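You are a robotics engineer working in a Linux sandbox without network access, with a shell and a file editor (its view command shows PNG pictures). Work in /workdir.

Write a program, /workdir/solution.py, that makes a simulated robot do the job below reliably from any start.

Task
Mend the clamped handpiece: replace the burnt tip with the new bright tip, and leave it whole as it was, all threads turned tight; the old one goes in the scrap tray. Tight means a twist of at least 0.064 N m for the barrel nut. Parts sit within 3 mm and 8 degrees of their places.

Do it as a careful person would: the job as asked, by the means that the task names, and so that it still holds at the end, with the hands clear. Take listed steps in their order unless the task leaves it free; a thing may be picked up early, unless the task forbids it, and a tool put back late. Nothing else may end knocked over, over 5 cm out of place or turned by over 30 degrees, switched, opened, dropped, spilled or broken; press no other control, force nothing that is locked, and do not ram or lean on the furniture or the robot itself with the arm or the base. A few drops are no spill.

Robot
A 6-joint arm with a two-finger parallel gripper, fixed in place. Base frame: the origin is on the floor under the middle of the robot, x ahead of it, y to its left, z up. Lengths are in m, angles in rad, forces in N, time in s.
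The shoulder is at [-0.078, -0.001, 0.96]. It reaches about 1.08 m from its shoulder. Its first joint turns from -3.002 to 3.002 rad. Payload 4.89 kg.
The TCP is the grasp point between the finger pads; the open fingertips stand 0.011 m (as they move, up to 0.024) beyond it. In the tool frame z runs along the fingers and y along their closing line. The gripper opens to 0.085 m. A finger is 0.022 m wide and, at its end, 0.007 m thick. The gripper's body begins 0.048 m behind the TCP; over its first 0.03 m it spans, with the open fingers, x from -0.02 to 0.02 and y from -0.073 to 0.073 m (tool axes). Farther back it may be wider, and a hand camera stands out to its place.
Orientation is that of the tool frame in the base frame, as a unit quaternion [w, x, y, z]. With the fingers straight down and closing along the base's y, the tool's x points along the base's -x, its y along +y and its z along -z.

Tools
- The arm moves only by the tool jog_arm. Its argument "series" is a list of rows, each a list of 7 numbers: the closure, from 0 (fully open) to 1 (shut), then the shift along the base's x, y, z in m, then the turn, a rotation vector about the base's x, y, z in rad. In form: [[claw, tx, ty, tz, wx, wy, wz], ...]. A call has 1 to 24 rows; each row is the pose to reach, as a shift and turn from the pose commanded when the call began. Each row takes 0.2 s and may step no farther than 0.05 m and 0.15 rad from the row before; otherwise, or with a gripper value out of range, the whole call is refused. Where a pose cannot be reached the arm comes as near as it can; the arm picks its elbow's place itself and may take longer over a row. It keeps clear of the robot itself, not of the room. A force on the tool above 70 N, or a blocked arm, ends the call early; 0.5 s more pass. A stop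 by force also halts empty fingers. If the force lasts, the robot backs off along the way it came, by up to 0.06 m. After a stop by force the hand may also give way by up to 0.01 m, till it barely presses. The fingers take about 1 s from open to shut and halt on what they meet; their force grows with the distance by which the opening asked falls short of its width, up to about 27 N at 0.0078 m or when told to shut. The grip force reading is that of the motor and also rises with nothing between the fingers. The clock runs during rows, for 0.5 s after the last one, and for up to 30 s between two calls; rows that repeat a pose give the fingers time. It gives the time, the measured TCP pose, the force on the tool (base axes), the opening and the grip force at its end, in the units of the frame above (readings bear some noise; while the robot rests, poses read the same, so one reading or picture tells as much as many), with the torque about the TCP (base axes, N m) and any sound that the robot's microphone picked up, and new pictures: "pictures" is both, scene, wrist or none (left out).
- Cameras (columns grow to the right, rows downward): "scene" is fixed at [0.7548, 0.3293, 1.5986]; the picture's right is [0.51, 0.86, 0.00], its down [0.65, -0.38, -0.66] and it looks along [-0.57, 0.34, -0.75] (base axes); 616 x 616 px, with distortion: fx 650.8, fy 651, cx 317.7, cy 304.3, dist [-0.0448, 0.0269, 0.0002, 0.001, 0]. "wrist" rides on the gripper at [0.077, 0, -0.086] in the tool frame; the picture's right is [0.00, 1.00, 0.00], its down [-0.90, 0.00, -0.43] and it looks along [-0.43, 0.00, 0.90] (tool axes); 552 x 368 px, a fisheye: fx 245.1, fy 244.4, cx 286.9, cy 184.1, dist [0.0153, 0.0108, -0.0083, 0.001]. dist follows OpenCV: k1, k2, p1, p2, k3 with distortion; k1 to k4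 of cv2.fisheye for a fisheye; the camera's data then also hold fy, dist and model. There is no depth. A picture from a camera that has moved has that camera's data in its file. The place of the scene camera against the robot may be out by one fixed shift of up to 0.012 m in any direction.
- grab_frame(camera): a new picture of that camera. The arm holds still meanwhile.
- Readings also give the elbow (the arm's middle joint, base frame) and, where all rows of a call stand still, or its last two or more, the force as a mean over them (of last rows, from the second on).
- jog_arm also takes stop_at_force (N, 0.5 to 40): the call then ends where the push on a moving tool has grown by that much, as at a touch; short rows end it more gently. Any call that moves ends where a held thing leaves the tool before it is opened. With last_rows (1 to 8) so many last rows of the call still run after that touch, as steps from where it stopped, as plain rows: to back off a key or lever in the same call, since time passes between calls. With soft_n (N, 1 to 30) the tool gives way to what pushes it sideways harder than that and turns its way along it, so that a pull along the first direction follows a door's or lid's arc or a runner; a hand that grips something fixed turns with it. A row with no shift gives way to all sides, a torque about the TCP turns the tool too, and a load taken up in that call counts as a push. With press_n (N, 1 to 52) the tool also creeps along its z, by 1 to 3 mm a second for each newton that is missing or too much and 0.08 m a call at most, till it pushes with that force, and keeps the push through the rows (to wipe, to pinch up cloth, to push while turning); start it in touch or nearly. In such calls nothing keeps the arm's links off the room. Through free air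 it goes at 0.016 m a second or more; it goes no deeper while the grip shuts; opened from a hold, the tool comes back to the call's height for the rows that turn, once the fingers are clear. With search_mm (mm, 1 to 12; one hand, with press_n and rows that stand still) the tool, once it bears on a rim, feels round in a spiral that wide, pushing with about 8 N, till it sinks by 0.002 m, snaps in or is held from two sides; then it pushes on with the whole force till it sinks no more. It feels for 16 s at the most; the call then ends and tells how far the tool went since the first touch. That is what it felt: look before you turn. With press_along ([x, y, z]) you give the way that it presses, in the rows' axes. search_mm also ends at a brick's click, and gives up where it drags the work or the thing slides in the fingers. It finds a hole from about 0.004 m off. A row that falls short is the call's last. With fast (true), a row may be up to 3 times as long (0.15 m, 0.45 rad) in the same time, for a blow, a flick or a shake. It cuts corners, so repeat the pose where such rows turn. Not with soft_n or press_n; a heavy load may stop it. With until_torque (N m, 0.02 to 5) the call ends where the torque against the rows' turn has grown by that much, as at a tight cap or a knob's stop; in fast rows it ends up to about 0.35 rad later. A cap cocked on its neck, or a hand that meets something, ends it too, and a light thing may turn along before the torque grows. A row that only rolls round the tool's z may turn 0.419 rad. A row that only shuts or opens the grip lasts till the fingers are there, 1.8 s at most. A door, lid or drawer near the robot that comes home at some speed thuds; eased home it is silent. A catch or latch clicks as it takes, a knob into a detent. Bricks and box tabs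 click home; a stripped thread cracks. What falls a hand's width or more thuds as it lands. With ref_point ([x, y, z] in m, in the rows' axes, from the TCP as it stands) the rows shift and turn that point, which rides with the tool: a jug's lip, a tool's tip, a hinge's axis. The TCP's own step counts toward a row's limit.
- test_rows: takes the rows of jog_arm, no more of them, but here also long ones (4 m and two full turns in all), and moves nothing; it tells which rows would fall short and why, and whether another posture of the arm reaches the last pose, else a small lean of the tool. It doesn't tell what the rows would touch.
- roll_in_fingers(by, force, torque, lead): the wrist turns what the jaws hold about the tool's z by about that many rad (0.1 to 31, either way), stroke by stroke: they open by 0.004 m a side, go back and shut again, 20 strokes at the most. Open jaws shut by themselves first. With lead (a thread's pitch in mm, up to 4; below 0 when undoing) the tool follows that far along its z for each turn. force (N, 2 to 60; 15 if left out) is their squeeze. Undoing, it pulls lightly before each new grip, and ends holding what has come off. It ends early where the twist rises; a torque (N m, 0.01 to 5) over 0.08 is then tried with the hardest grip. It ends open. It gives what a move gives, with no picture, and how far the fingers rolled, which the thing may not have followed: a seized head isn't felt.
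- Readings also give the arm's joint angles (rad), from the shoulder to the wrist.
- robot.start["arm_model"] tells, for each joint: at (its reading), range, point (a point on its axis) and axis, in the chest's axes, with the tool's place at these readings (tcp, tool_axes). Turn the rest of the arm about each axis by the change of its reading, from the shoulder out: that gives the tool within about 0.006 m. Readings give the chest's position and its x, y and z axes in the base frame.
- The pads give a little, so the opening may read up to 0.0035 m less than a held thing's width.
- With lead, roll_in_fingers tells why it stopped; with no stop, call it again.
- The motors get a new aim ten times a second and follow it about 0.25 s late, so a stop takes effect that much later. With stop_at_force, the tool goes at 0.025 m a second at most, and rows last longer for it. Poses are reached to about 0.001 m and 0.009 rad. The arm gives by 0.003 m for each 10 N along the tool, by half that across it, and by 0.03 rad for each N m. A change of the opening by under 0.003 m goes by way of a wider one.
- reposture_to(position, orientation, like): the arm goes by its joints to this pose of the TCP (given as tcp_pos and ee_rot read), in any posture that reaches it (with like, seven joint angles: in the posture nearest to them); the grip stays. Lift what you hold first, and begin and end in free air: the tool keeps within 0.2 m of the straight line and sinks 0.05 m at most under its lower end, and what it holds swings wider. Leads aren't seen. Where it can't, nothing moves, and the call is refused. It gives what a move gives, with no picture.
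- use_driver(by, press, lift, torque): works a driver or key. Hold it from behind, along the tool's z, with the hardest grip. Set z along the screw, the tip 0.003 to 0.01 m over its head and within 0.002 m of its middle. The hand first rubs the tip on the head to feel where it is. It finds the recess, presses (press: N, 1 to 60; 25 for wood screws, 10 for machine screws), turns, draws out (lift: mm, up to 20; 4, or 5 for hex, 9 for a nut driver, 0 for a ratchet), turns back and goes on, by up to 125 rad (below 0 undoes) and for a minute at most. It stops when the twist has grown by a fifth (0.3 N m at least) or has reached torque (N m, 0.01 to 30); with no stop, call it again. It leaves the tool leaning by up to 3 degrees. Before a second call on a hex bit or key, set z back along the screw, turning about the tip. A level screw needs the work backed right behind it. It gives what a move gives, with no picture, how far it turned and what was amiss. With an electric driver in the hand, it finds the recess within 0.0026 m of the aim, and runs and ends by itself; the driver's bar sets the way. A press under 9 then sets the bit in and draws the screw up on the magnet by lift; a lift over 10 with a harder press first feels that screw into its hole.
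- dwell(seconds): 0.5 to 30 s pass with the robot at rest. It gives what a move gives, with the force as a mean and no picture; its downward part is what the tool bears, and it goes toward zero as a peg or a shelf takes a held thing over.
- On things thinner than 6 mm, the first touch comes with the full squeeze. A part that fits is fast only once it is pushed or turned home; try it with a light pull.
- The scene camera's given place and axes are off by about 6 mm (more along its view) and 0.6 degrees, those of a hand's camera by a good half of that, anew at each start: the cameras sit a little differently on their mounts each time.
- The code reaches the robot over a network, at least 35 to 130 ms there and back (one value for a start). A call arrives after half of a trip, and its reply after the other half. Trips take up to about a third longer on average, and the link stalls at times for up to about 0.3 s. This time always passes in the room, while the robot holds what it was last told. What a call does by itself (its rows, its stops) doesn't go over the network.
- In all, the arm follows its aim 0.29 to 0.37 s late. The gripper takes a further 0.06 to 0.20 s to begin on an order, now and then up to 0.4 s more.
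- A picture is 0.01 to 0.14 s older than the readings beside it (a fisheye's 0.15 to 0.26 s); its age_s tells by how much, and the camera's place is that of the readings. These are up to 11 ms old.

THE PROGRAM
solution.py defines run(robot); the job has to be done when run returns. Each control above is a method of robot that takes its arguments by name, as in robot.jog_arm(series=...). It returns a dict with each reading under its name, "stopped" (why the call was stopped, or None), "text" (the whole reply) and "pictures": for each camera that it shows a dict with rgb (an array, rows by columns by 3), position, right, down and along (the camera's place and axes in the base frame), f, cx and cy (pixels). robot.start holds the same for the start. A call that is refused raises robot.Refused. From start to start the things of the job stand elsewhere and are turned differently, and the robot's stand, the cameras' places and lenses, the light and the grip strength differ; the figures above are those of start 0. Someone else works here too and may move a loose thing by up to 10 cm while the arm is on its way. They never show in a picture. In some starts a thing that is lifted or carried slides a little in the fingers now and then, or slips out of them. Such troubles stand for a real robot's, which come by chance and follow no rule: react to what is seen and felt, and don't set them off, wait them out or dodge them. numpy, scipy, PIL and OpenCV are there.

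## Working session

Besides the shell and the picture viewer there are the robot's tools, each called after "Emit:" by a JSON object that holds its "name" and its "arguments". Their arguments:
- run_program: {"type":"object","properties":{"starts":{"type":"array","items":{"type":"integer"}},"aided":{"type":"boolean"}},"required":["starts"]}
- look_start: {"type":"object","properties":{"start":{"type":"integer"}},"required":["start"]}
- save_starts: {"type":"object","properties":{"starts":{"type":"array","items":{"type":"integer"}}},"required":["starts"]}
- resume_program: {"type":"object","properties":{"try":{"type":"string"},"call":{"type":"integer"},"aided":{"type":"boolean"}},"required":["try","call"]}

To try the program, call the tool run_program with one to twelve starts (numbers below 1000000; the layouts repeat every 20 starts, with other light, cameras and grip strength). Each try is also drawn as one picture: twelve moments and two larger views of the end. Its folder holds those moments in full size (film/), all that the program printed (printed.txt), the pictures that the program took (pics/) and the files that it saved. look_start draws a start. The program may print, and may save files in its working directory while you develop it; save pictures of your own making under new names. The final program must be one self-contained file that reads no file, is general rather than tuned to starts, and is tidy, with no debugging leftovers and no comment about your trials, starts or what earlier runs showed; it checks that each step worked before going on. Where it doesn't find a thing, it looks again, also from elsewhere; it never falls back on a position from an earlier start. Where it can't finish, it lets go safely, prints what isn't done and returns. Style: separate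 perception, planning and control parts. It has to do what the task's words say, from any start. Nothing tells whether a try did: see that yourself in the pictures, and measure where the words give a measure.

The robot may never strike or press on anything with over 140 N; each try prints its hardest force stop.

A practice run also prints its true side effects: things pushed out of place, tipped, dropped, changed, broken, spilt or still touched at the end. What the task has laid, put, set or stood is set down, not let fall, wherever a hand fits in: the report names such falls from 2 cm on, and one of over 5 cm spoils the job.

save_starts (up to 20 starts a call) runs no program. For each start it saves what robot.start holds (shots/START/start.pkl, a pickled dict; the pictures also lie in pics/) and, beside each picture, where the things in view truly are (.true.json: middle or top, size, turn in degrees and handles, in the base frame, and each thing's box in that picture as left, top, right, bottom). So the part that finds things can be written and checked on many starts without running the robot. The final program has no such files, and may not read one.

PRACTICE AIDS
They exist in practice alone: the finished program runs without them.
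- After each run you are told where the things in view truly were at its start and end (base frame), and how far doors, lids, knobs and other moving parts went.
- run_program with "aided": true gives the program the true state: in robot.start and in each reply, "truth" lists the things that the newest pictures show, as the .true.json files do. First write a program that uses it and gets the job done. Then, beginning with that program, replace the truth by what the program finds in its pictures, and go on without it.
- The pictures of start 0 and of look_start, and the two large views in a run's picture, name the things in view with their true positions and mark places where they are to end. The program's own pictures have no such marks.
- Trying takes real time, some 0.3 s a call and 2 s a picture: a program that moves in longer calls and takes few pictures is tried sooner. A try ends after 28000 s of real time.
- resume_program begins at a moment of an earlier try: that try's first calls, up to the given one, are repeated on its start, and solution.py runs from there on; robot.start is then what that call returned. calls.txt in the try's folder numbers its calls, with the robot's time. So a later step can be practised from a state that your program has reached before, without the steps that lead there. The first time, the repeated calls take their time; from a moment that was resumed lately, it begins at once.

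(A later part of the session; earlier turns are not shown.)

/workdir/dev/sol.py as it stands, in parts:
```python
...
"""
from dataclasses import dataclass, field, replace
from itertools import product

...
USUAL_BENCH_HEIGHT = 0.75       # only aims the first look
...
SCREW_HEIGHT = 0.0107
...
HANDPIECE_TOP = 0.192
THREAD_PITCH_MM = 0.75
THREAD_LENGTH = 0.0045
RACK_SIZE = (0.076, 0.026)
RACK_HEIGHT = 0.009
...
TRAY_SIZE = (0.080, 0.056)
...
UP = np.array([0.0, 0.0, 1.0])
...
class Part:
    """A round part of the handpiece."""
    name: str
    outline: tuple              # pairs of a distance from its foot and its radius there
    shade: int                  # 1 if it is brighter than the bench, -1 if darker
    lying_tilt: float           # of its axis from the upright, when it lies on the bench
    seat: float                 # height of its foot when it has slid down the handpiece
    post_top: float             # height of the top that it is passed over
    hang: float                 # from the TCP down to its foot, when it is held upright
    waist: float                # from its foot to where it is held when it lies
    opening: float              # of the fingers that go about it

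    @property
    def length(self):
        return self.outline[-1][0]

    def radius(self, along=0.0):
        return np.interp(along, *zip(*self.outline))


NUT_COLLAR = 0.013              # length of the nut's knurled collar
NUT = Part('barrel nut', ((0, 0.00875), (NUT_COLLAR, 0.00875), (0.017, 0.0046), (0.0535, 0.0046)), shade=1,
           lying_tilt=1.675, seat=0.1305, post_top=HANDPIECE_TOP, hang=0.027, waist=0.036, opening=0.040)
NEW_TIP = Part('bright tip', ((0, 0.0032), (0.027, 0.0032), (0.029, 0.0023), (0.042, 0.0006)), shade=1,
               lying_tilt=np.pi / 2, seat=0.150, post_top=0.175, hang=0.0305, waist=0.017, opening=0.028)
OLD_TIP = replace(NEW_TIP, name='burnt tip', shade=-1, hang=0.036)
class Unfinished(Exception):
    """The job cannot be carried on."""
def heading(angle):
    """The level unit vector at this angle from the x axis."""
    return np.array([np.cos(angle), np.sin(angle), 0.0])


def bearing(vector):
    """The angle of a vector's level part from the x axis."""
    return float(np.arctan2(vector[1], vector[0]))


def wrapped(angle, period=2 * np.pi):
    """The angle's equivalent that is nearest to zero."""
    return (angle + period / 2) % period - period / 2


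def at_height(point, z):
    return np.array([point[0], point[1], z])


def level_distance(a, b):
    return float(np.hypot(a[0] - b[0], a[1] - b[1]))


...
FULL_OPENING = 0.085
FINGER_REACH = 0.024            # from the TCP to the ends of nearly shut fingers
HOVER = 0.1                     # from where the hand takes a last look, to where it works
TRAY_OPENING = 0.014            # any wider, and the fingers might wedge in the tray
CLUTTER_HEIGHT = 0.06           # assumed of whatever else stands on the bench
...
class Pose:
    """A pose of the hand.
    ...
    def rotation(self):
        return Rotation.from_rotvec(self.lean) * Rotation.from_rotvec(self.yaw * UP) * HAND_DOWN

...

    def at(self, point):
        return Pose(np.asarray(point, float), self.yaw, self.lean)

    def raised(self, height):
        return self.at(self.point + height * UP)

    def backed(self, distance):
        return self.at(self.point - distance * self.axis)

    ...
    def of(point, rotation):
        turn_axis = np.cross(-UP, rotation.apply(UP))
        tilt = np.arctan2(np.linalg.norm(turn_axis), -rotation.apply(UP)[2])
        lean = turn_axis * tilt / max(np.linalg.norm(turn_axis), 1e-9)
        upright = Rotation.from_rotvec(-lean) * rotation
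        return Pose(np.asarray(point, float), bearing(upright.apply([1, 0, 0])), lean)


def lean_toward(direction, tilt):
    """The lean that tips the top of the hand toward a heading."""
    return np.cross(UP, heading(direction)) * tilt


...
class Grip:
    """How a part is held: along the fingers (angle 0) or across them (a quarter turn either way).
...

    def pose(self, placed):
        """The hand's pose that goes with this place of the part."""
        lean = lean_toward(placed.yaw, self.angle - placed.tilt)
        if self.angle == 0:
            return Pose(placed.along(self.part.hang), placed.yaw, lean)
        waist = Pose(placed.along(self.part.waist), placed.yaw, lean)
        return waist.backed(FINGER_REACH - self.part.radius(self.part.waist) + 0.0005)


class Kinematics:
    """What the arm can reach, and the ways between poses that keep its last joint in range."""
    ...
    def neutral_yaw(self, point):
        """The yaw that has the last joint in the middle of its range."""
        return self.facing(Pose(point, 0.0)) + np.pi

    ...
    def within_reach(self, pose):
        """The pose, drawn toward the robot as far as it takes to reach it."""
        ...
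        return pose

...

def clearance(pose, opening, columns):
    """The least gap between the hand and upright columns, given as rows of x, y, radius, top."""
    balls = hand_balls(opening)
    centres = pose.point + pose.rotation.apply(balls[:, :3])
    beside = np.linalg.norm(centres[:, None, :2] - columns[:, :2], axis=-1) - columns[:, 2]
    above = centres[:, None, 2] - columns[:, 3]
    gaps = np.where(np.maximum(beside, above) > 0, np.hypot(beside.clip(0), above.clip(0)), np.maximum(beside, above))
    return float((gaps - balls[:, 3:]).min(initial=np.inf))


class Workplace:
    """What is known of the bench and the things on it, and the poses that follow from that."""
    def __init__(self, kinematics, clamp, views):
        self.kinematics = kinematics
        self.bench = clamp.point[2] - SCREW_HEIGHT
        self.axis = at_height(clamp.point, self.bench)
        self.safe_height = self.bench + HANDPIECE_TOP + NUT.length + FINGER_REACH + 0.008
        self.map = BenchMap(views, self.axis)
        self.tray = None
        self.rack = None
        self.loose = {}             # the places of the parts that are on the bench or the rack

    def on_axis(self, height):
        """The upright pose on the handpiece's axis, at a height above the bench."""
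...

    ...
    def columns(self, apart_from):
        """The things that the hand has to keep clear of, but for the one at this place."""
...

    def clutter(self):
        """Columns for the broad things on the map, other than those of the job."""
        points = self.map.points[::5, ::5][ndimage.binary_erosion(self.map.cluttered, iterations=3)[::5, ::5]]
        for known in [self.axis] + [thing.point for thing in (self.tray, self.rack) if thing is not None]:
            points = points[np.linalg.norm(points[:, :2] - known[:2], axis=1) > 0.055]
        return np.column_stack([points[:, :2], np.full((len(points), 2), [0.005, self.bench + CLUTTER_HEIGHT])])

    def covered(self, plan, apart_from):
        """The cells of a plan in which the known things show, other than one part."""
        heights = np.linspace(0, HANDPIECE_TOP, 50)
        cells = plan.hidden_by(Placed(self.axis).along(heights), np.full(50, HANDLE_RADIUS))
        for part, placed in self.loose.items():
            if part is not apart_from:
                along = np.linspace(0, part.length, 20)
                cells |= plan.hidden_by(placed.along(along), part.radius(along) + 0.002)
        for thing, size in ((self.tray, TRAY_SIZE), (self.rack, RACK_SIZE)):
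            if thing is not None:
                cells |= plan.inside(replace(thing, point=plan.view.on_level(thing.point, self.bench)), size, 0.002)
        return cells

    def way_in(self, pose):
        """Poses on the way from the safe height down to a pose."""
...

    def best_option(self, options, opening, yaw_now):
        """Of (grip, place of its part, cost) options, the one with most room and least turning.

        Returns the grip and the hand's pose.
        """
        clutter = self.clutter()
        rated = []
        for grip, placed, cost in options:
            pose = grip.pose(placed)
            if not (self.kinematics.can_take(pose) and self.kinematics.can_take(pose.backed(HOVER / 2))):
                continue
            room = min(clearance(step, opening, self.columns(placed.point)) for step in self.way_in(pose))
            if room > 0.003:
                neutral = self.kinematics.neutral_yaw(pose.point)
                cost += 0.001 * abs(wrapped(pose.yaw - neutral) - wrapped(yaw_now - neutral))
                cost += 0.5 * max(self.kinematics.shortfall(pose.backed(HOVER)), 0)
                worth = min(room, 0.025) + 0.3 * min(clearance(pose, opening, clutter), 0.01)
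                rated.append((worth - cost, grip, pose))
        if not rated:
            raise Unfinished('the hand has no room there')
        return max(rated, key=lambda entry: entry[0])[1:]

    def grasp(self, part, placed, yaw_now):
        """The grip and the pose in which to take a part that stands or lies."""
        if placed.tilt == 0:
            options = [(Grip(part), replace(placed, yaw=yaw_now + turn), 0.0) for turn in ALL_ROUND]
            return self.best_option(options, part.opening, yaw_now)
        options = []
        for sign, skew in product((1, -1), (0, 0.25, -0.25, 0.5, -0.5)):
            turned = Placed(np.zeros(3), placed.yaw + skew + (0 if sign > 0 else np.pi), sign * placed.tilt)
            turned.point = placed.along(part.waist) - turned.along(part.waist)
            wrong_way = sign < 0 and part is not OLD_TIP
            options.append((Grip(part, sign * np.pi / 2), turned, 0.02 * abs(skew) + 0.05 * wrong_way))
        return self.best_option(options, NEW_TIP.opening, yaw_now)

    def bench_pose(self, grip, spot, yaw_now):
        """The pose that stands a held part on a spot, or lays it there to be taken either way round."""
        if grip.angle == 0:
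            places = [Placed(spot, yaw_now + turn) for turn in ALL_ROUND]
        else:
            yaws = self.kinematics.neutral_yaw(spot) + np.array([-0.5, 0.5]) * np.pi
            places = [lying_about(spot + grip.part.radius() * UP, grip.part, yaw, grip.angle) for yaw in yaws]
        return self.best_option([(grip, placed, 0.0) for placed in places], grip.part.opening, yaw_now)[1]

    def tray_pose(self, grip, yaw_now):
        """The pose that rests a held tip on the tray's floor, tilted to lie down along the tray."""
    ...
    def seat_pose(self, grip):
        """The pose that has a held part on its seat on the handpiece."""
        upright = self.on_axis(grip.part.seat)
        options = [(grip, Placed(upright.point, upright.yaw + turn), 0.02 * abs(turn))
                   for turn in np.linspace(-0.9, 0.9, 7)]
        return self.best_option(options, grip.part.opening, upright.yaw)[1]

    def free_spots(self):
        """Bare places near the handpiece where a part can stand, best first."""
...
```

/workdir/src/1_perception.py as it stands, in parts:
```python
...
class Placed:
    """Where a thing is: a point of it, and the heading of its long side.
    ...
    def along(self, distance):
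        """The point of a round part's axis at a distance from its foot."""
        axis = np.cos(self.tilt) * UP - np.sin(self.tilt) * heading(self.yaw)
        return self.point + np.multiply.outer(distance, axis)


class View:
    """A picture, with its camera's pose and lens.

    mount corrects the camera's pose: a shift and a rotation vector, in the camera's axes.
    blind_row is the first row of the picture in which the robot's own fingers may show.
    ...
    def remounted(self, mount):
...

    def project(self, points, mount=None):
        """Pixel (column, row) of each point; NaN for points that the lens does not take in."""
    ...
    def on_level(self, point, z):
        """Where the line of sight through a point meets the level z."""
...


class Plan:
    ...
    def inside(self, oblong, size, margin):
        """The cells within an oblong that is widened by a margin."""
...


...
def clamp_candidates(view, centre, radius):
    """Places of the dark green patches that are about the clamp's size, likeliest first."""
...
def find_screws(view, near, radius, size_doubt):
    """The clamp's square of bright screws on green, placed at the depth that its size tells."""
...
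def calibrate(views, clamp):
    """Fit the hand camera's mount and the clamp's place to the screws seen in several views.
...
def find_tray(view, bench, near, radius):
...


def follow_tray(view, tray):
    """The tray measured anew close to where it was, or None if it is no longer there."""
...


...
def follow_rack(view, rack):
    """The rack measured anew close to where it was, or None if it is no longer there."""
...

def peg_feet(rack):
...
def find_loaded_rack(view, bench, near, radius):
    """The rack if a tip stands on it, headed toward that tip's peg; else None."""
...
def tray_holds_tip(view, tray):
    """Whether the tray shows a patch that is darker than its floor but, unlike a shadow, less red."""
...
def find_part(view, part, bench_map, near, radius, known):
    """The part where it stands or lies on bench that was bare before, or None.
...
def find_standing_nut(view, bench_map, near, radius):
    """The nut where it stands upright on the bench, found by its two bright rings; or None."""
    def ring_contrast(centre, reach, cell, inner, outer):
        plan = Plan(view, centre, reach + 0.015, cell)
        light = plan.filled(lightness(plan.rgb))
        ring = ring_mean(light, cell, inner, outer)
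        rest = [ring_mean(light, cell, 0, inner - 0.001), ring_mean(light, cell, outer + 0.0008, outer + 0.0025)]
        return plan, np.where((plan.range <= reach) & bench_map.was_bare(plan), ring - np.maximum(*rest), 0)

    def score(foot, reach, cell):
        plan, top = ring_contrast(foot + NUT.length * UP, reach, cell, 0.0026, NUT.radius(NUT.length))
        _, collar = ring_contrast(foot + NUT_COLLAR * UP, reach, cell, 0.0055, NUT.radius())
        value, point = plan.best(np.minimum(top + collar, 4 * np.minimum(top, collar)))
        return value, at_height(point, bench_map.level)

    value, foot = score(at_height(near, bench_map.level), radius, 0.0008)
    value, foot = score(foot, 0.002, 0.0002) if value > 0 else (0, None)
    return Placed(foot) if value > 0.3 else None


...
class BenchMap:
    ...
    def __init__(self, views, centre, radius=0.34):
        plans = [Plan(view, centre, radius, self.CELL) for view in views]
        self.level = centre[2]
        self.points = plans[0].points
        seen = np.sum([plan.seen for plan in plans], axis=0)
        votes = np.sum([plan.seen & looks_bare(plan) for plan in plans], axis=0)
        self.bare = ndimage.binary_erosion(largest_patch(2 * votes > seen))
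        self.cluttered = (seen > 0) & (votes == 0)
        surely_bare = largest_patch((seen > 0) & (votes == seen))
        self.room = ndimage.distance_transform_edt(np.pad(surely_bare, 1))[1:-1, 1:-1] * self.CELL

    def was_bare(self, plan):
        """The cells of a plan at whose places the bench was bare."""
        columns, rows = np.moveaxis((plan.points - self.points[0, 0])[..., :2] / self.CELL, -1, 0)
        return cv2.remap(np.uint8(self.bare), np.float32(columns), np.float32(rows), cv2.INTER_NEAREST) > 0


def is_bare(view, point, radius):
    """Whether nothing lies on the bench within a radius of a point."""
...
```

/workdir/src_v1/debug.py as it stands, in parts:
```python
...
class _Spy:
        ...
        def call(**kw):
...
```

```bash
cd /workdir && cut -c1-250 runs/019_start21/trace.txt | sed 's/PIC \[/PIC [/' | sed -n '20,140p' | grep -v settle | grep -v "seconds" | cut -c1-240
```

```text
20 take_nut_off>unscrew_nut>straddle_axis>open  t31.2 p[0.5709, 0.1889, 1.0061] F[0.04, -0.21, 0.03] w0.0408 j7 -0.003 
21 take_nut_off>unscrew_nut>straddle_axis>approach {'stop_at_force': 8} t35.7 p[0.5702, 0.1893, 0.9141] F[0.8, -0.2, -0.2] w0.0408 j7 -0.003 
22 take_nut_off>unscrew_nut>close_on  t37.6 p[0.5701, 0.1896, 0.9141] F[0.01, 1.03, 0.23] w0.0174 j7 -0.002 
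23 take_nut_off>unscrew_nut>roll {'by': -31, 'force': 20, 'lead': np.float64(-0.75)} t102.3 p[0.5701, 0.1898, 0.9168] F[-0.02, 0.0, -0.03] w0.0272 j7 -2.602 fingers rolled: -15.184 strokes: 6
25 take_nut_off>unscrew_nut>roll {'by': -31, 'force': 20, 'lead': np.float64(-0.75)} t173.1 p[0.5707, 0.1894, 0.9165] F[-0.04, 0.03, 0.01] w0.0265 j7 -2.611 fingers rolled: -15.184 strokes: 6
28 take_nut_off>unscrew_nut>roll {'by': -31, 'force': 20, 'lead': np.float64(-0.75)} t229.6 p[0.5696, 0.1901, 0.9258] F[0.1, 0.2, -1.0] w0.0174 j7 -2.609 fingers rolled: -12.043 strokes: 5 stopped: it has come off its thread and is still he
29 take_nut_off>unscrew_nut>lift_off_axis {'stop_at_force': 12} t232.1 p[0.5704, 0.1898, 0.9509] F[0.8, 0.3, -0.1] w0.0174 j7 -2.611 
30 take_nut_off>unscrew_nut>lift_off_axis {'stop_at_force': 12} t234.5 p[0.5698, 0.1883, 0.9759] F[0.9, 0.2, 0.9] w0.0174 j7 -2.618 
31 take_nut_off>unscrew_nut>lift_off_axis {'stop_at_force': 12} t237.0 p[0.5698, 0.1895, 1.0011] F[-0.3, 0.6, 0.5] w0.0174 j7 -2.611 
32 take_nut_off>stand_nut>look_over>go_over  t238.4 p[0.6716, 0.1446, 1.0072] F[0.1, -0.4, 0.4] w0.0174 j7 -2.702 
33 take_nut_off>stand_nut>look_over>look  t239.5 p[0.6712, 0.1449, 1.0071] F[-0.1, 0.07, -0.15] w0.0174 j7 -2.7 
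34 take_nut_off>stand_nut>look_over>look PIC [('bright tip', [0.53, 0.111, 0.79], 7.0, 0), ('barrel nut', [0.672, 0.145, 1.003], -96.0, 1), ('scrap', [0.615, 0.064, 0.764], 133.0, None)]
35 take_nut_off>stand_nut>go_over  t240.7 p[0.7163, 0.1254, 1.0083] F[0.2, -0.7, 0.4] w0.0174 j7 -2.735 
36 take_nut_off>stand_nut>set_down  t242.4 p[0.7158, 0.1273, 0.8277] F[-0.1, 0.9, 0.9] w0.0089 j7 -2.73 
37 take_nut_off>stand_nut>set_down {'stop_at_force': 4} t243.4 p[0.7155, 0.1272, 0.8277] F[0.6, 0.0, 0.1] w0.0089 j7 -2.73 stopped in row 2: the force on the tool changed by as much as was asked; the commanded pose now lies on the row's lin
39 take_nut_off>stand_nut>set_down>feel_down {'stop_at_force': 2.5} t245.9 p[0.7163, 0.1266, 0.8278] F[-0.8, 0.1, 0.8] w0.0089 j7 -2.73 stopped in row 4: the force on the tool changed by as much as was asked; the commanded pose now lies on 
41 take_nut_off>stand_nut>set_down>feel_down {'stop_at_force': 2.5} t248.5 p[0.7153, 0.1262, 0.8278] F[0.1, 0.2, 0.5] w0.0089 j7 -2.731 stopped in row 5: the force on the tool changed by as much as was asked; the commanded pose now lies on 
43 take_nut_off>stand_nut>open  t251.2 p[0.7154, 0.1262, 0.8278] F[-0.06, -0.17, 0.1] w0.04 j7 -2.73 
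44 take_nut_off>stand_nut  t252.8 p[0.7159, 0.1258, 0.8964] F[0.0, 0.6, -0.9] w0.04 j7 -2.731 
45 scrap_old_tip>pull_old_tip>straddle_axis>go_over>rise  t254.1 p[0.7158, 0.1269, 1.0083] F[0.3, 0.3, 0.0] w0.04 j7 -2.73 
46 scrap_old_tip>pull_old_tip>straddle_axis>go_over  t259.0 p[0.5692, 0.1888, 1.0077] F[-0.7, 0.1, -0.2] w0.04 j7 0.0 
47 scrap_old_tip>pull_old_tip>straddle_axis>open  t260.3 p[0.5693, 0.1888, 1.0076] F[0.15, 0.0, -0.07] w0.028 j7 -0.002 
48 scrap_old_tip>pull_old_tip>straddle_axis>approach {'stop_at_force': 8} t263.6 p[0.5707, 0.1894, 0.9467] F[-0.4, 0.5, -0.3] w0.028 j7 -0.005 
49 scrap_old_tip>pull_old_tip>close_on  t265.7 p[0.5707, 0.1895, 0.9466] F[-0.06, 0.25, -0.1] w0.0066 j7 -0.005 
50 scrap_old_tip>pull_old_tip>lift_off_axis {'stop_at_force': 12} t268.2 p[0.5691, 0.1883, 0.9715] F[0.1, 0.1, 0.4] w0.0066 j7 -0.005 
51 scrap_old_tip>pull_old_tip>lift_off_axis {'stop_at_force': 12} t270.7 p[0.5708, 0.1896, 0.9967] F[-0.1, -0.5, -0.6] w0.0066 j7 -0.003 
52 lay_in_tray>locate_tray>locate>views_about>look_over>go_over  t272.1 p[0.6653, 0.0684, 1.0088] F[-0.3, 1.0, -0.1] w0.0054 j7 -0.222 
53 ip>lay_in_tray>locate_tray>locate>views_about>look_over>look  t273.2 p[0.6651, 0.0686, 1.0085] F[-0.15, -0.11, -0.32] w0.0054 j7 -0.222 
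54 ip>lay_in_tray>locate_tray>locate>views_about>look_over>look PIC [('bright tip', [0.53, 0.111, 0.79], 7.0, 0), ('barrel nut', [0.716, 0.125, 0.787], -94.0, 0), ('burnt tip', [0.663, 0.068, 1.036], -16.0, 1), ('scrap', [0.615, 0.064, 0.76
55 scrap_old_tip>lay_in_tray>go_over  t279.2 p[0.5815, 0.0283, 1.006] F[0.0, -0.9, 0.2] w0.0054 j7 1.792 
56 scrap_old_tip>lay_in_tray>go_over  t280.2 p[0.5729, 0.0243, 1.0073] F[-0.1, 1.1, -0.2] w0.0054 j7 1.963 
57 scrap_old_tip>lay_in_tray  t281.5 p[0.5745, 0.025, 0.8912] F[0.5, -0.2, -1.3] w0.0054 j7 1.979 
58 scrap_old_tip>lay_in_tray>look  t282.6 p[0.5745, 0.0248, 0.891] F[-0.15, 0.03, 0.01] w0.0054 j7 1.976 
59 scrap_old_tip>lay_in_tray>look PIC [('bright tip', [0.53, 0.111, 0.79], 7.0, 0), ('barrel nut', [0.716, 0.125, 0.787], -94.0, 0), ('burnt tip', [0.566, 0.016, 0.915], -162.0, 31), ('scrap', [0.615, 0.064, 0.764], 133.0, None)]
60 scrap_old_tip>lay_in_tray>set_down  t283.8 p[0.6178, 0.0656, 0.8375] F[-0.4, 0.3, -0.1] w0.0054 j7 2.121 
61 scrap_old_tip>lay_in_tray>set_down {'stop_at_force': 4} t286.3 p[0.6131, 0.0617, 0.804] F[0.5, -0.3, -0.3] w0.0054 j7 2.096 
62 scrap_old_tip>lay_in_tray>set_down>feel_down {'stop_at_force': 2.5} t291.4 p[0.6146, 0.0615, 0.7931] F[0.2, -0.8, -0.3] w0.0054 j7 2.096 
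63 scrap_old_tip>lay_in_tray>set_down>feel_down {'stop_at_force': 2.5} t293.7 p[0.6158, 0.0641, 0.7904] F[0.6, 0.3, 1.4] w0.0054 j7 2.114 stopped in row 9: the force on the tool changed by as much as was asked; the commanded pose now lies o
65 scrap_old_tip>lay_in_tray>set_down>feel_down {'stop_at_force': 2.5} t296.4 p[0.6157, 0.0638, 0.7904] F[1.2, -0.1, -0.7] w0.0054 j7 2.103 stopped in row 4: the force on the tool changed by as much as was asked; the commanded pose now lies
67 scrap_old_tip>lay_in_tray>open  t298.9 p[0.6158, 0.0638, 0.7906] F[-0.26, -0.07, 0.63] w0.0234 j7 2.103 
68 scrap_old_tip>lay_in_tray  t300.7 p[0.6008, 0.0491, 0.8236] F[0.0, 0.1, -0.3] w0.0234 j7 2.056 
69 scrap_old_tip>look_over>go_over>rise  t301.7 p[0.6005, 0.0491, 0.8611] F[-0.3, 0.5, -0.8] w0.0234 j7 2.056 
70 scrap_old_tip>look_over>go_over>rise  t303.2 p[0.6002, 0.048, 1.0055] F[-1.1, 0.2, 0.0] w0.0234 j7 2.054 
71 scrap_old_tip>look_over>go_over  t305.2 p[0.5895, 0.0226, 1.0088] F[-0.7, -0.2, 0.5] w0.0234 j7 1.911 
72 scrap_old_tip>look_over>look  t306.3 p[0.5897, 0.0224, 1.0089] F[-0.21, -0.24, -0.38] w0.0234 j7 1.913 
73 scrap_old_tip>look_over>look PIC [('bright tip', [0.53, 0.111, 0.79], 7.0, 0), ('barrel nut', [0.716, 0.125, 0.787], -94.0, 0), ('burnt tip', [0.593, 0.022, 0.981], -162.0, 58), ('scrap', [0.582, 0.011, 0.986], 148.0, None)]
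74 debug_look>views_about>look_over>go_over  t308.1 p[0.5543, 0.1412, 1.0066] F[-0.7, 0.5, -0.8] w0.0234 j7 1.908 
75 debug_look>views_about>look_over>look  t309.1 p[0.5543, 0.1412, 1.0065] F[-0.02, 0.19, -0.09] w0.0234 j7 1.909 
76 debug_look>views_about>look_over>look PIC [('bright tip', [0.53, 0.111, 0.79], 7.0, 0), ('barrel nut', [0.716, 0.125, 0.787], -94.0, 0), ('burnt tip', [0.558, 0.141, 0.978], -147.0, 58), ('scrap', [0.55, 0.128, 0.984], 161.0, None)]
77 debug_look>views_about>look_over>go_over  t313.1 p[0.5401, 0.1869, 1.0488] F[-1.2, -0.2, 0.0] w0.0234 j7 0.0 
78 debug_look>views_about>look_over>look  t314.2 p[0.5401, 0.1869, 1.0488] F[-0.21, 0.01, -0.49] w0.0234 j7 0.002 
79 debug_look>views_about>look_over>look PIC [('bright tip', [0.53, 0.111, 0.79], 7.0, 0), ('barrel nut', [0.716, 0.125, 0.787], -94.0, 0), ('burnt tip', [0.539, 0.19, 1.021], -33.0, 58), ('scrap', [0.554, 0.188, 1.026], -84.0, None)]
80 debug_look>views_about>look_over>go_over  t317.6 p[0.5672, 0.219, 1.0467] F[-0.1, 0.4, 0.7] w0.0234 j7 1.625 
81 debug_look>views_about>look_over>look  t318.6 p[0.5672, 0.2188, 1.0467] F[-0.01, -0.08, -0.19] w0.0234 j7 1.623 
82 debug_look>views_about>look_over>look PIC [('bright tip', [0.53, 0.111, 0.79], 7.0, 0), ('barrel nut', [0.716, 0.125, 0.787], -94.0, 0), ('burnt tip', [0.57, 0.221, 1.018], -123.0, 58), ('scrap', [0.569, 0.205, 1.024], -174.0, None)]
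83 debug_look>views_about>look_over>go_over  t323.8 p[0.5724, 0.1676, 1.0475] F[0.4, 0.4, -0.5] w0.0234 j7 -1.23 
84 debug_look>views_about>look_over>go_over  t325.1 p[0.5733, 0.159, 1.047] F[0.6, -0.7, -0.1] w0.0234 j7 -1.632 
85 debug_look>views_about>look_over>look  t326.1 p[0.5732, 0.1591, 1.047] F[0.03, 0.02, -0.49] w0.0234 j7 -1.628 
86 debug_look>views_about>look_over>look PIC [('bright tip', [0.53, 0.111, 0.79], 7.0, 0), ('barrel nut', [0.716, 0.125, 0.787], -94.0, 0), ('burnt tip', [0.57, 0.157, 1.019], 57.0, 58), ('scrap', [0.572, 0.173, 1.024], 6.0, None)]
87 debug_look>views_about>look_over>go_over  t329.5 p[0.6993, 0.2032, 1.0474] F[-0.4, 0.1, -0.5] w0.0234 j7 0.002 
88 debug_look>views_about>look_over>look  t330.6 p[0.6993, 0.2031, 1.0477] F[0.07, 0.01, -0.06] w0.0234 j7 -0.002 
89 debug_look>views_about>look_over>look PIC [('bright tip', [0.53, 0.111, 0.79], 7.0, 0), ('barrel nut', [0.716, 0.125, 0.787], -94.0, 0), ('burnt tip', [0.698, 0.206, 1.019], -33.0, 58), ('scrap', [0.713, 0.205, 1.025], -84.0, None)]
90 debug_look>look_at_scene PIC [('bright tip', [0.53, 0.111, 0.79], 7.0, 0), ('barrel nut', [0.716, 0.125, 0.787], -94.0, 0), ('burnt tip', [0.698, 0.206, 1.019], -33.0, 58), ('scrap', [0.713, 0.205, 1.025], -84.0, None)]
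```

```bash
cd /workdir && cat > src/3_control.py <<'EOF'
# ------------------------------------------------------------------------------------------
# Control
# ------------------------------------------------------------------------------------------
class Slipped(Exception):
    """The held part has left the fingers."""


class Arm:
    """The robot's motions, in terms of poses."""
    ROWS_PER_CALL = 22

    def __init__(self, robot):
        self.robot = robot
        self.reading = robot.start
        self.kinematics = Kinematics(robot.start)
        self.mount = np.zeros(6)
        self.closure = 0.0
        self.grip = None            # how the part in the fingers is held, if there is one

    @property
    def pose(self):
        w, x, y, z = self.reading['ee_rot']
        return Pose.of(self.reading['tcp_pos'], Rotation.from_quat([x, y, z, w]))

    @property
    def width(self):
        return self.reading['gripper_width']

    def jog(self, poses, **options):
        """Pass through poses in one call. Returns why it stopped early, or ''."""
        now = self.pose
        rows = [[self.closure, *(pose.point - now.point), *(pose.rotation * now.rotation.inv()).as_rotvec()]
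                for pose in poses]
        self.reading = self.robot.jog_arm(series=np.array(rows).tolist(), **options)
        stopped = self.reading['stopped'] or ''
        if self.grip and stopped:
            self.reading = self.robot.dwell(seconds=0.5)
        if self.grip and self.width < self.grip.part.least_width:
            raise Slipped(f'the {self.grip.part.name} slipped out of the fingers')
        return stopped

    def move(self, goal, step=0.045, **options):
        """Go to a pose. Returns whether the arm got through without being stopped."""
        for _ in range(40):
            path = self.kinematics.path(self.pose, goal, step)
            if self.jog(path[:self.ROWS_PER_CALL], **options):
                return False
            if len(path) <= self.ROWS_PER_CALL:
                return True
        return False

    def go(self, goal, step=0.045):
        """Go to a pose through free air."""
        if not (self.move(goal, step) or self.move(goal, 0.01, stop_at_force=10)):
            raise Unfinished('the arm is blocked')
        if np.linalg.norm(self.pose.point - goal.point) > 0.02:
            raise Unfinished('the arm cannot reach')

    def settle(self, goal, tolerance=0.0006):
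        """Correct the hand's small errors of place at a pose that it has come to."""
        for _ in range(8):
            error = goal.point - self.pose.point
            tilt = np.linalg.norm(goal.lean - self.pose.lean)
            if np.hypot(*error[:2]) < tolerance and abs(error[2]) < 0.001 and tilt < 0.01:
                return
            self.move(goal.at(goal.point - 0.2 * error), stop_at_force=10)

    def approach(self, goal, force=8):
        """Go the last stretch to a pose warily. Returns False if the hand met something."""
        if not self.move(goal, 0.005, stop_at_force=force):
            return False
        self.settle(goal)
        return True

    def feel_down(self, goal):
        """Creep down toward a pose till the hand or its load touches. Returns whether it did."""
        last_touch = np.inf
        for _ in range(4):
            if self.move(goal, 0.0005, stop_at_force=2.5):
                return False
            if last_touch - self.pose.point[2] < 0.001:
                break
            last_touch = self.pose.point[2]
        return True

    def search(self, radius_mm):
        """Press the held part down, feeling for the seat that takes it. Returns whether it sank."""
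        return 'sank' in self.jog([self.pose] * 3, press_n=5.5, search_mm=radius_mm, press_along=[0, 0, -1])

    def open(self, opening):
        self.grip = None
        self.closure = 1 - opening / FULL_OPENING
        self.jog([self.pose] * 3)

    def release(self, opening):
        """Open a little, so that the part settles between the fingers, and then as far as asked."""
        self.open(self.width + 0.0035)
        self.open(opening)

    def close(self, grip):
        """Shut the fingers if a light pinch feels the part between them. Returns whether it did."""
        self.open(0.75 * grip.thickness)
        if 0.87 * grip.thickness < self.width < grip.thickness + 0.0025:
            self.grip, self.closure = grip, 1.0
            self.jog([self.pose] * 3)
        return self.grip is not None

    def roll(self, angle, force=20, **options):
        """Turn the nut along its thread. Returns the angle turned and why that ended, or ''."""
        lead = THREAD_PITCH_MM if angle > 0 else -THREAD_PITCH_MM
        self.reading = self.robot.roll_in_fingers(by=angle, force=force, lead=lead, **options)
        self.grip = Grip(NUT) if self.width < Grip(NUT).thickness + 0.0025 else None
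        self.closure = 1.0 if self.grip else 1 - self.width / FULL_OPENING
        return abs(self.reading.get('fingers rolled', 0.0)), self.reading['stopped'] or ''

    def look(self):
        """The hand camera's view, taken once the arm is at rest."""
        self.jog([self.pose] * 2)
        view = View(self.robot.grab_frame(camera='wrist')['pictures']['wrist'], self.mount)
        fingertip = self.pose.point + self.pose.rotation.apply([0.011, 0, FINGER_REACH])
        view.blind_row = view.project(fingertip)[1] - 10
        return view

    def look_at_scene(self):
        return View(self.robot.grab_frame(camera='scene')['pictures']['scene'])


EOF
cat > src/4_job.py <<'EOF'
# ------------------------------------------------------------------------------------------
# The job
# ------------------------------------------------------------------------------------------
TIGHTENING_TORQUE = 0.11        # N m, well above the 0.064 asked for
THREAD_ANGLE = 2 * np.pi * THREAD_LENGTH * 1000 / THREAD_PITCH_MM
ATTEMPTS = 6


class Job:
    def __init__(self, robot):
        self.arm = Arm(robot)
        self.kinematics = self.arm.kinematics
        self.scene = View(robot.start['pictures']['scene'])
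        self.place = None
        self.last_seen = {}         # for each part, the point about which to look for it
        self.undone = []

    # -- getting about -----------------------------------------------------------------------

    def withdraw(self):
        """Draw the hand back from where it worked, the way it came."""
        pose = self.arm.pose
        self.arm.go(pose.backed(0.03), 0.004)
        self.arm.go(self.kinematics.within_reach(pose.backed(HOVER)), 0.03)

    def rise(self):
        """Take the hand up to where it passes over everything, and set it upright."""
        pose = self.arm.pose
        if pose.point[2] < self.place.safe_height - 0.012:
            self.arm.go(self.place.above(pose))
        if pose.leans:
            self.arm.go(self.place.above(Pose(pose.point, pose.yaw)))

    def go_over(self, pose, extra_height=0.0):
        """Travel at a safe height to above a pose."""
        self.rise()
        self.arm.go(self.place.above(Pose(pose.point, pose.yaw), extra_height))
        if pose.leans:
            self.arm.go(self.place.above(pose, extra_height))

    def hover_at(self, pose):
        """Travel to where the fingers point at a pose from a short way off."""
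        hover = self.kinematics.within_reach(pose.backed(HOVER))
        self.go_over(hover)
        self.arm.go(hover)

    # -- looking -----------------------------------------------------------------------------

    def look_over(self, point, yaw=None, extra_height=0.0):
        """A view from above a point."""
        if yaw is None:
            neutral = self.kinematics.neutral_yaw(point)
            yaw = neutral + np.clip(wrapped(self.arm.pose.yaw - neutral), -2, 2)
        self.go_over(Pose(point - 0.05 * heading(yaw), yaw), extra_height)
        return self.arm.look()

    def views_about(self, point):
        """Views of the bench about a point: from above it, then from all round."""
        yield self.look_over(point)
        neutral = self.kinematics.neutral_yaw(point)
        for turn in (0, -np.pi / 2, np.pi / 2):
            yield self.look_over(point + 0.08 * heading(neutral + turn), neutral + turn, 0.04)
        yield self.look_over(point - 0.08 * heading(neutral), neutral, 0.04)

    def locate(self, find, near):
        """What find(view, near, radius) finds about a place, seen in the end from right above; or None."""
        for view in self.views_about(near):
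            found = find(view, near, 0.25)
            if found is not None and level_distance(found.point, view.position) > 0.06:
                found = find(self.look_over(found.point), found.point, 0.12)
            if found is not None:
                return found
        return None

    def locate_tray(self, loaded=False):
        """Look for the tray, or only for one with a tip in it. Returns whether it is seen."""
        def find(view, near, radius):
            tray = find_tray(view, self.place.bench, near, radius)
            self.place.tray = tray or self.place.tray
            return tray if tray is not None and (not loaded or tray_holds_tip(view, tray)) else None

        return self.locate(find, self.place.tray.point if self.place.tray else self.place.axis) is not None

    def locate_part(self, part):
        """The place of a part that is on the bench or the rack, or None."""
        return self.locate(partial(self.place.sight, part), self.last_seen[part])

    # -- survey ------------------------------------------------------------------------------

    def first_sight_of_clamp(self):
        """Find the clamp with the hand camera, where the scene camera suggests or by a sweep."""
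        height = max(self.arm.pose.point[2], USUAL_BENCH_HEIGHT + 0.35)

        def clamp_below(point):
            yaw = self.kinematics.neutral_yaw(point)
            pose = Pose(at_height(point - 0.07 * heading(yaw), height), yaw)
            self.arm.go(self.kinematics.within_reach(pose))
            view = self.arm.look()
            for patch in clamp_candidates(view, point, 0.4):
                clamp = find_screws(view, patch, 0.035, 0.15)
                if clamp is not None:
                    return clamp
            return None

        base = at_height(self.kinematics.base, USUAL_BENCH_HEIGHT + SCREW_HEIGHT)
        for fresh in (False, True):
            for point in clamp_candidates(self.arm.look_at_scene() if fresh else self.scene, base, 1.0):
                clamp = clamp_below(point)
                if clamp is not None:
                    return clamp
        seen_from_scene = self.scene.on_level(self.scene.position + self.scene.axes[:, 2], base[2])
        for turn in (0, 0.35, -0.35, 0.7, -0.7, 1.05, -1.05):
            clamp = clamp_below(base + 0.65 * heading(bearing(seen_from_scene - base) + turn))
            if clamp is not None:
                return clamp
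        raise Unfinished('the clamp is not to be seen')

    def survey(self):
        """Measure the hand camera's mount and the handpiece's place, and map the bench."""
        clamp = self.first_sight_of_clamp()
        neutral = self.kinematics.neutral_yaw(clamp.point)
        square = neutral + wrapped(clamp.yaw - neutral, np.pi / 2)
        above = clamp.point + (HANDPIECE_TOP + 0.045) * UP
        views = []
        for extra_height in (0.0, 0.03, 0.06):
            for turn, tilt in ((-1, 0), (-1, 0.45), (0, 0), (1, 0.45), (1, 0)):
                point = above + extra_height * UP + tilt * (0.045 * UP - 0.09 * heading(neutral))
                pose = Pose(point, square + turn * np.pi / 2, lean_toward(neutral, tilt))
                self.arm.go(self.kinematics.within_reach(pose))
                views.append(self.arm.look())
            mount, measured, agreeing = calibrate(views, clamp)
            if agreeing >= 5:
                break
        else:
            raise Unfinished('the views of the clamp do not agree')
        self.arm.mount = mount
        self.place = place = Workplace(self.kinematics, measured, [view.remounted(mount) for view in views])
        self.last_seen = {NUT: place.axis, OLD_TIP: place.axis,
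                          NEW_TIP: place.rack.point if place.rack else place.axis}

    # -- parts on the bench ------------------------------------------------------------------

    @contextmanager
    def minding_slips(self):
        """If the held part slips away, note where, and go on after the block."""
        try:
            yield
        except Slipped as slip:
            print(f'Note: {slip}.')
            self.last_seen[self.arm.grip.part] = self.arm.pose.point
            self.arm.open(NARROW_OPENING)

    def take_hold(self, grip, pose):
        """Bring the fingers about a part and shut them on it; if it is not there, draw back."""
        arm = self.arm
        arm.open(grip.opening)
        if grip.angle == 0:
            about_it = arm.approach(pose)
        else:
            about_it = arm.approach(pose.backed(0.003)) and arm.feel_down(pose.backed(-0.005))
            arm.go(arm.pose.backed(0.001))
        if about_it and arm.close(grip):
            return True
        arm.open(grip.opening)
        self.withdraw()
        return False

    def pick_up(self, part):
        """Find a loose part and lift it, held so that it can go where it belongs. Returns whether it is."""
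        place, arm = self.place, self.arm
        placed = None
        for _ in range(ATTEMPTS):
            expected = placed or self.locate_part(part)
            if expected is None:
                return False
            self.last_seen[part] = expected.point
            grip, pose = place.grasp(part, expected, arm.pose.yaw)
            arm.open(grip.opening)
            self.hover_at(pose)
            placed = place.follow(part, arm.look(), expected)
            if placed is None or not placed.agrees_with(expected):
                continue
            if self.take_hold(grip, pose.at(pose.point + placed.along(part.waist) - expected.along(part.waist))):
                del place.loose[part]
                self.withdraw()
                if grip.angle >= 0 or part is OLD_TIP:
                    return True
                self.put_aside()
            placed = None
        return False

    def set_down(self, pose, opening):
        """Lower the held part till it rests, which should be at about this pose, and leave it."""
        arm = self.arm
        self.last_seen[arm.grip.part] = pose.point
        arm.go(pose.backed(0.06))
        arm.move(pose.backed(0.008), 0.004, stop_at_force=4)
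        if not arm.feel_down(pose.backed(-0.015)):
            raise Unfinished(f'the {arm.grip.part.name} found nothing to rest on')
        arm.release(opening)
        self.withdraw()

    def put_aside(self):
        """Set the held part down on a bare spot of the bench."""
        grip = self.arm.grip
        for spot in self.place.free_spots():
            pose = self.place.bench_pose(grip, spot, self.arm.pose.yaw)
            if is_bare(self.look_over(spot, pose.yaw), spot, 0.02):
                self.hover_at(pose)
                self.set_down(pose, grip.opening)
                return
        raise Unfinished(f'there is no bare spot for the {grip.part.name}')

    def lay_in_tray(self):
        """Lay the held tip in the tray, once two looks in a row show the tray at one place."""
        place, arm = self.place, self.arm
        earlier = None
        for _ in range(ATTEMPTS):
            if not self.locate_tray():
                raise Unfinished('the scrap tray is not to be seen')
            pose = place.tray_pose(arm.grip, arm.pose.yaw)
            self.hover_at(pose)
            other = follow_tray(arm.look(), place.tray) or earlier
            if other is not None and level_distance(other.point, place.tray.point) < 0.005:
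                self.set_down(pose, NARROW_OPENING)
                return
            earlier = place.tray
        raise Unfinished('the scrap tray does not stay in place')

    # -- parts on the handpiece --------------------------------------------------------------

    def grip_on_axis(self, part, depth=0.0):
        """Take hold of a part on its seat, or so deep below. Returns whether it is there."""
        pose = self.place.on_axis(part.seat - depth + part.hang)
        self.go_over(pose)
        return self.take_hold(Grip(part), pose)

    def lift_off_axis(self):
        """Draw the held part up off the handpiece without prying. Returns whether it came."""
        top = Pose(at_height(self.place.axis, self.place.safe_height), self.arm.pose.yaw)
        for height in np.arange(self.arm.pose.point[2], top.point[2] - 0.012, 0.025):
            stage = top.at(at_height(top.point, min(top.point[2], height + 0.025)))
            if not self.arm.move(stage, 0.003, stop_at_force=12):
                return False
        return True

    def thread_on(self):
        """Pass the held part down the handpiece to its seat and leave it there. Returns whether it went."""
        arm, grip = self.arm, self.arm.grip
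        seated = self.place.seat_pose(grip)
        depth = grip.part.post_top - grip.part.seat
        self.go_over(seated)
        for radius_mm in (4, 4, 6):
            arm.settle(self.place.above(seated))
            arm.approach(seated.raised(depth + 0.008), force=4)
            if arm.search(radius_mm) and arm.pose.point[2] < seated.point[2] + 0.8 * depth:
                if level_distance(arm.pose.point, seated.point) < grip.part.radius():
                    self.last_seen[grip.part] = self.place.axis
                    arm.release(grip.opening)
                    self.withdraw()
                    return True
            arm.go(self.place.above(arm.pose), 0.005)
        return False

    def fit(self, part):
        """Bring a loose part to its seat on the handpiece, and end with a fresh hold of it there."""
        for _ in range(ATTEMPTS):
            with self.minding_slips():
                if not self.pick_up(part):
                    raise Unfinished(f'the {part.name} could not be found and picked up')
                if not self.thread_on():
                    self.put_aside()
                    continue
            if self.grip_on_axis(part):
                return
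        raise Unfinished(f'the {part.name} does not go on the handpiece')

    def recentre(self, share):
        """Set the open fingers square about the nut again, when this share of its thread is engaged."""
        if self.arm.grip:
            self.arm.open(NUT.opening)
        self.arm.settle(self.place.on_axis(NUT.seat - np.clip(share, 0, 1) * THREAD_LENGTH + NUT.hang))

    def unscrew_nut(self):
        """Turn the nut in the fingers off its thread, and lift it off the handpiece."""
        turned, effort = 0.0, {}
        while turned < 3 * THREAD_ANGLE:
            angle, stopped = self.arm.roll(-31, **effort)
            turned += max(angle, 5.0)
            if self.arm.grip and self.lift_off_axis():
                return
            if stopped or turned > 1.3 * THREAD_ANGLE:
                effort = {'force': 40, 'torque': 0.3}
            self.recentre(1 - turned / THREAD_ANGLE)
        raise Unfinished('the barrel nut does not come off')

    def tighten_nut(self):
        """Turn the nut from the start of its thread. Returns whether it came tight at the end of it."""
        turned = 0.0
        for _ in range(2 * ATTEMPTS):
            angle, stopped = self.arm.roll(31, torque=TIGHTENING_TORQUE)
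            turned += angle
            if 'rose to the torque' in stopped:
                return turned > 0.8 * THREAD_ANGLE
            if turned > 3 * THREAD_ANGLE:
                break
            self.recentre(turned / THREAD_ANGLE)
        return False

    # -- the steps ---------------------------------------------------------------------------

    def take_nut_off(self):
        for attempt in range(ATTEMPTS):
            if not self.grip_on_axis(NUT, 0.0 if attempt else THREAD_LENGTH):
                break
            with self.minding_slips():
                self.unscrew_nut()
                self.put_aside()
                break
        if self.locate_part(NUT) is None:
            raise Unfinished('the barrel nut is not to be seen on the bench')

    def scrap_old_tip(self):
        for _ in range(ATTEMPTS):
            with self.minding_slips():
                if self.grip_on_axis(OLD_TIP):
                    if not self.lift_off_axis():
                        raise Unfinished('the burnt tip does not come off the heater')
                elif not self.pick_up(OLD_TIP):
                    self.undone.append('bringing the burnt tip, which got lost, to the tray')
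                    return
                self.lay_in_tray()
            if self.locate_tray(loaded=True):
                return
        raise Unfinished('the burnt tip does not get into the tray')

    def fit_new_tip(self):
        self.fit(NEW_TIP)
        if not self.arm.feel_down(self.arm.pose.raised(-0.006)):
            raise Unfinished('the bright tip does not rest on its seat')
        self.arm.release(NEW_TIP.opening)
        self.withdraw()

    def put_nut_back(self):
        for last_attempt in (False, False, True):
            self.fit(NUT)
            tight = self.tighten_nut()
            self.arm.open(NUT.opening)
            self.withdraw()
            if tight:
                return
            if not last_attempt:
                self.take_nut_off()
        raise Unfinished('the barrel nut does not turn tight')

    def stand_clear(self):
        """Let go of what is held where it rests, and take the hand up out of the way."""
        arm = self.arm
        with self.minding_slips():
            on_handpiece = (level_distance(arm.pose.point, self.place.axis) < 0.03
                            and arm.pose.point[2] < self.place.safe_height - 0.03)
            if arm.grip and not on_handpiece:
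                self.put_aside()
            if arm.grip:
                arm.release(arm.grip.opening)
        self.rise()


def run(robot):
    job = Job(robot)
    steps = [('finding the handpiece', job.survey),
             ('taking the barrel nut off', job.take_nut_off),
             ('scrapping the burnt tip', job.scrap_old_tip),
             ('fitting the bright tip', job.fit_new_tip),
             ('screwing the barrel nut tight', job.put_nut_back)]
    troubles = (Unfinished, Slipped, robot.Refused)
    for index, (_, step) in enumerate(steps):
        try:
            step()
        except troubles as trouble:
            print(f'Stopped: {trouble}.')
            job.undone += [name for name, _ in steps[index:]]
            break
    try:
        if job.place is not None:
            job.stand_clear()
    except troubles as trouble:
        job.undone.append(f'taking the hand clear ({trouble})')
    if job.undone:
        print(f"Not done: {'; '.join(job.undone)}.")
    else:
        print('Done: the bright tip is fitted, the nut is tight and the burnt tip is in the tray.')
EOF
python - <<'EOF'
import re
def sub(path, old, new, count=1):
    s=open(path).read(); assert s.count(old)>=1, (path, old); 
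    open(path,'w').write(s.replace(old,new) if count==0 else s.replace(old,new,count))
H='/workdir/src/0_head.py'; P='/workdir/src/1_perception.py'; L='/workdir/src/2_planning.py'
sub(H,'from dataclasses import dataclass, field, replace\n','from contextlib import contextmanager\nfrom dataclasses import dataclass, field, replace\nfrom functools import partial\n')
sub(H,'''    def radius(self, along=0.0):''','''    @property
    def least_width(self):
        """The opening under which the fingers cannot be holding it."""
        return 2 * self.radius(self.waist) - 0.0018

    def radius(self, along=0.0):''')
sub(P,'''        return self.point + np.multiply.outer(distance, axis)
''','''        return self.point + np.multiply.outer(distance, axis)

    def agrees_with(self, other):
        """Whether two sightings of a round part have both of its ends at about the same places."""
        ends = np.array([0.0, 0.04])
        return np.linalg.norm(self.along(ends) - other.along(ends), axis=1).max() < 0.007
''')
sub(P,'return Placed(foot) if value > 0.3 else None','return Placed(foot) if value > 0.45 else None')
sub(P,'''    def was_bare(self, plan):''','''    def count_as_bare(self, oblong, size):
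        """Take the bench under a loose thing as bare, since that thing may be moved."""
        self.bare |= self.plan.inside(oblong, size, 0.012)

    def was_bare(self, plan):''')
sub(P,'''        self.points = plans[0].points
''','''        self.plan = plans[0]
        self.points = self.plan.points
''')
sub(L,'TRAY_OPENING = 0.014            # any','NARROW_OPENING = 0.014          # any')
sub(L,'TRAY_OPENING','NARROW_OPENING',0)
sub(L,'''    def at(self, point):''','''    @property
    def leans(self):
        return np.linalg.norm(self.lean) > 0.15

    def at(self, point):''')
sub(L,'''    def pose(self, placed):
        """The hand's pose''','''    @property
    def thickness(self):
        """Of the part, where the fingers bear on it."""
        return 2 * self.part.radius(self.part.waist if self.angle else 0.0)

    @property
    def opening(self):
        """Of the fingers that go about the part."""
        return min(self.thickness + 0.022, self.part.opening)

    def pose(self, placed):
        """The hand's pose''')
sub(L,'''        self.tray = None
        self.rack = None
        self.loose = {}             # the places of the parts that are on the bench or the rack
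''','''        self.tray = self.rack = None
        self.loose = {}             # the places of the parts that are on the bench or the rack
        for view in reversed(views):
            self.tray = self.tray or find_tray(view, self.bench, self.axis, 0.25)
            self.rack = self.rack or find_loaded_rack(view, self.bench, self.axis, 0.25)
        for thing, size in self.oblongs():
            self.map.count_as_bare(thing, size)
        if self.rack is not None:
            self.loose[NEW_TIP] = Placed(peg_feet(self.rack)[0])

    def oblongs(self):
        """The tray and the rack, as far as they have been seen, with their sizes."""
        return [(thing, size) for thing, size in ((self.tray, TRAY_SIZE), (self.rack, RACK_SIZE)) if thing]

    def sight(self, part, view, near, radius):
        """The place of a loose part as a view shows it, which is noted; or None."""
        rack = find_loaded_rack(view, self.bench, near, radius) if part is NEW_TIP else None
        if rack is not None:
            return self.note_on_rack(rack)
        return self.note(part, find_part(view, part, self.map, near, radius, partial(self.covered, part)))

    def follow(self, part, view, placed):
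        """The place of a loose part measured anew close to where it was, which is noted; or None."""
        if placed.tilt == 0 and placed.point[2] > self.bench + RACK_HEIGHT / 2:
            rack = follow_rack(view, self.rack)
            return rack and self.note_on_rack(rack)
        return self.note(part, find_part(view, part, self.map, placed.point, 0.015, partial(self.covered, part)))

    def note_on_rack(self, rack):
        self.rack = rack
        return self.note(NEW_TIP, Placed(peg_feet(rack)[0]))

    def note(self, part, placed):
        if placed is not None:
            self.loose[part] = placed
        return placed
''')
sub(L,"for known in [self.axis] + [thing.point for thing in (self.tray, self.rack) if thing is not None]:","for known in [self.axis] + [thing.point for thing, _ in self.oblongs()]:")
sub(L,"def covered(self, plan, apart_from):","def covered(self, apart_from, plan):")
sub(L,'''        for thing, size in ((self.tray, TRAY_SIZE), (self.rack, RACK_SIZE)):
            if thing is not None:
                cells |= plan.inside(replace(thing, point=plan.view.on_level(thing.point, self.bench)), size, 0.002)
''','''        for thing, size in self.oblongs():
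            cells |= plan.inside(replace(thing, point=plan.view.on_level(thing.point, self.bench)), size, 0.002)
''')
sub(L,'''    def best_option(self, options, opening, yaw_now):''','''    def best_option(self, options, yaw_now, opening=None):''')
sub(L,'''            room = min(clearance(step, opening, self.columns(placed.point)) for step in self.way_in(pose))
''','''            room_at = partial(clearance, opening=opening or grip.opening)
            room = min(room_at(step, self.columns(placed.point)) for step in self.way_in(pose))
''')
sub(L,"0.3 * min(clearance(pose, opening, clutter), 0.01)","0.3 * min(room_at(pose, clutter), 0.01)")
sub(L,"def clearance(pose, opening, columns):","def clearance(pose, columns, opening):")
sub(L,"return self.best_option(options, part.opening, yaw_now)","return self.best_option(options, yaw_now)")
sub(L,"return self.best_option(options, NEW_TIP.opening, yaw_now)","return self.best_option(options, yaw_now)")
sub(L,"for placed in places], grip.part.opening, yaw_now)[1]","for placed in places], yaw_now)[1]")
sub(L,"self.best_option(options, NARROW_OPENING, yaw_now)[1]","self.best_option(options, yaw_now, NARROW_OPENING)[1]")
sub(L,"self.best_option(options, grip.part.opening, upright.yaw)[1]","self.best_option(options, upright.yaw)[1]")
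sub(L,"return min(self.thickness + 0.022, self.part.opening)","return self.thickness + 0.022")
sub(H,"    opening: float              # of the fingers that go about it\n","")
sub(H,", waist=0.036, opening=0.040)",", waist=0.036)")
sub(H,", waist=0.017, opening=0.028)",", waist=0.017)")
J='/workdir/src/4_job.py'
sub(J,"NUT.opening","Grip(NUT).opening",0)
sub(J,"NEW_TIP.opening","Grip(NEW_TIP).opening",0)
EOF
tail -c 300 src/2_planning.py | cat -A | tail -5; ./build.sh dev/sol.py && python -m pyflakes dev/sol.py; python -c "import sys; sys.path.insert(0,'dev'); import sol"
```

```text
def lying_about(middle, part, yaw, tilt):$
    """The place of a tilted part that has its middle at a point once it has lain down."""$
    return Placed(middle + np.sign(tilt) * (part.length / 2 - 0.002) * heading(yaw), yaw, tilt)$
$
$
python3.13: No module named pyflakes
```

```bash
cd /workdir && ls shots/20 shots/20/pics && python - <<'EOF'
import json,glob
for f in glob.glob('/workdir/shots/20/pics/*.true.json'):
    d=json.load(open(f)); print(f, str(d)[:1500])
EOF
```

```text
shots/20:
pics
start.pkl

shots/20/pics:
000_scene.json
000_scene.png
000_scene.true.json
000_wrist.json
000_wrist.png
000_wrist.true.json
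/workdir/shots/20/pics/000_wrist.true.json {'time_s': 0.0, 'things': [{'name': 'bright tip', 'centre': [0.438, 0.602, 0.79], 'size': [0.006, 0.006, 0.042], 'yaw': 58.0, 'tilt': 0, 'foot_top_z': [0.769, 0.811]}, {'name': 'barrel nut', 'centre': [0.41, 0.679, 0.913], 'size': [0.018, 0.017, 0.054], 'yaw': 45.0, 'tilt': 0, 'foot_top_z': [0.886, 0.939], 'box': [405, 205, 422, 225]}, {'name': 'burnt tip', 'centre': [0.41, 0.679, 0.931], 'size': [0.006, 0.006, 0.042], 'yaw': 45.0, 'tilt': 0, 'foot_top_z': [0.91, 0.952]}, {'name': 'scrap', 'top': [0.538, 0.646, 0.764], 'size': [0.05, 0.074], 'yaw': 114.0}]}
/workdir/shots/20/pics/000_scene.true.json {'time_s': 0.0, 'things': [{'name': 'bright tip', 'centre': [0.438, 0.602, 0.79], 'size': [0.006, 0.006, 0.042], 'yaw': 58.0, 'tilt': 0, 'foot_top_z': [0.769, 0.811], 'box': [301, 437, 306, 461]}, {'name': 'barrel nut', 'centre': [0.41, 0.679, 0.913], 'size': [0.018, 0.017, 0.054], 'yaw': 45.0, 'tilt': 0, 'foot_top_z': [0.886, 0.939], 'box': [335, 396, 351, 439]}, {'name': 'burnt tip', 'centre': [0.41, 0.679, 0.931], 'size': [0.006, 0.006, 0.042], 'yaw': 45.0, 'tilt': 0, 'foot_top_z': [0.91, 0.952], 'box': [342, 390, 346, 400]}, {'name': 'scrap', 'top': [0.538, 0.646, 0.764], 'size': [0.05, 0.074], 'yaw': 114.0}]}
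```

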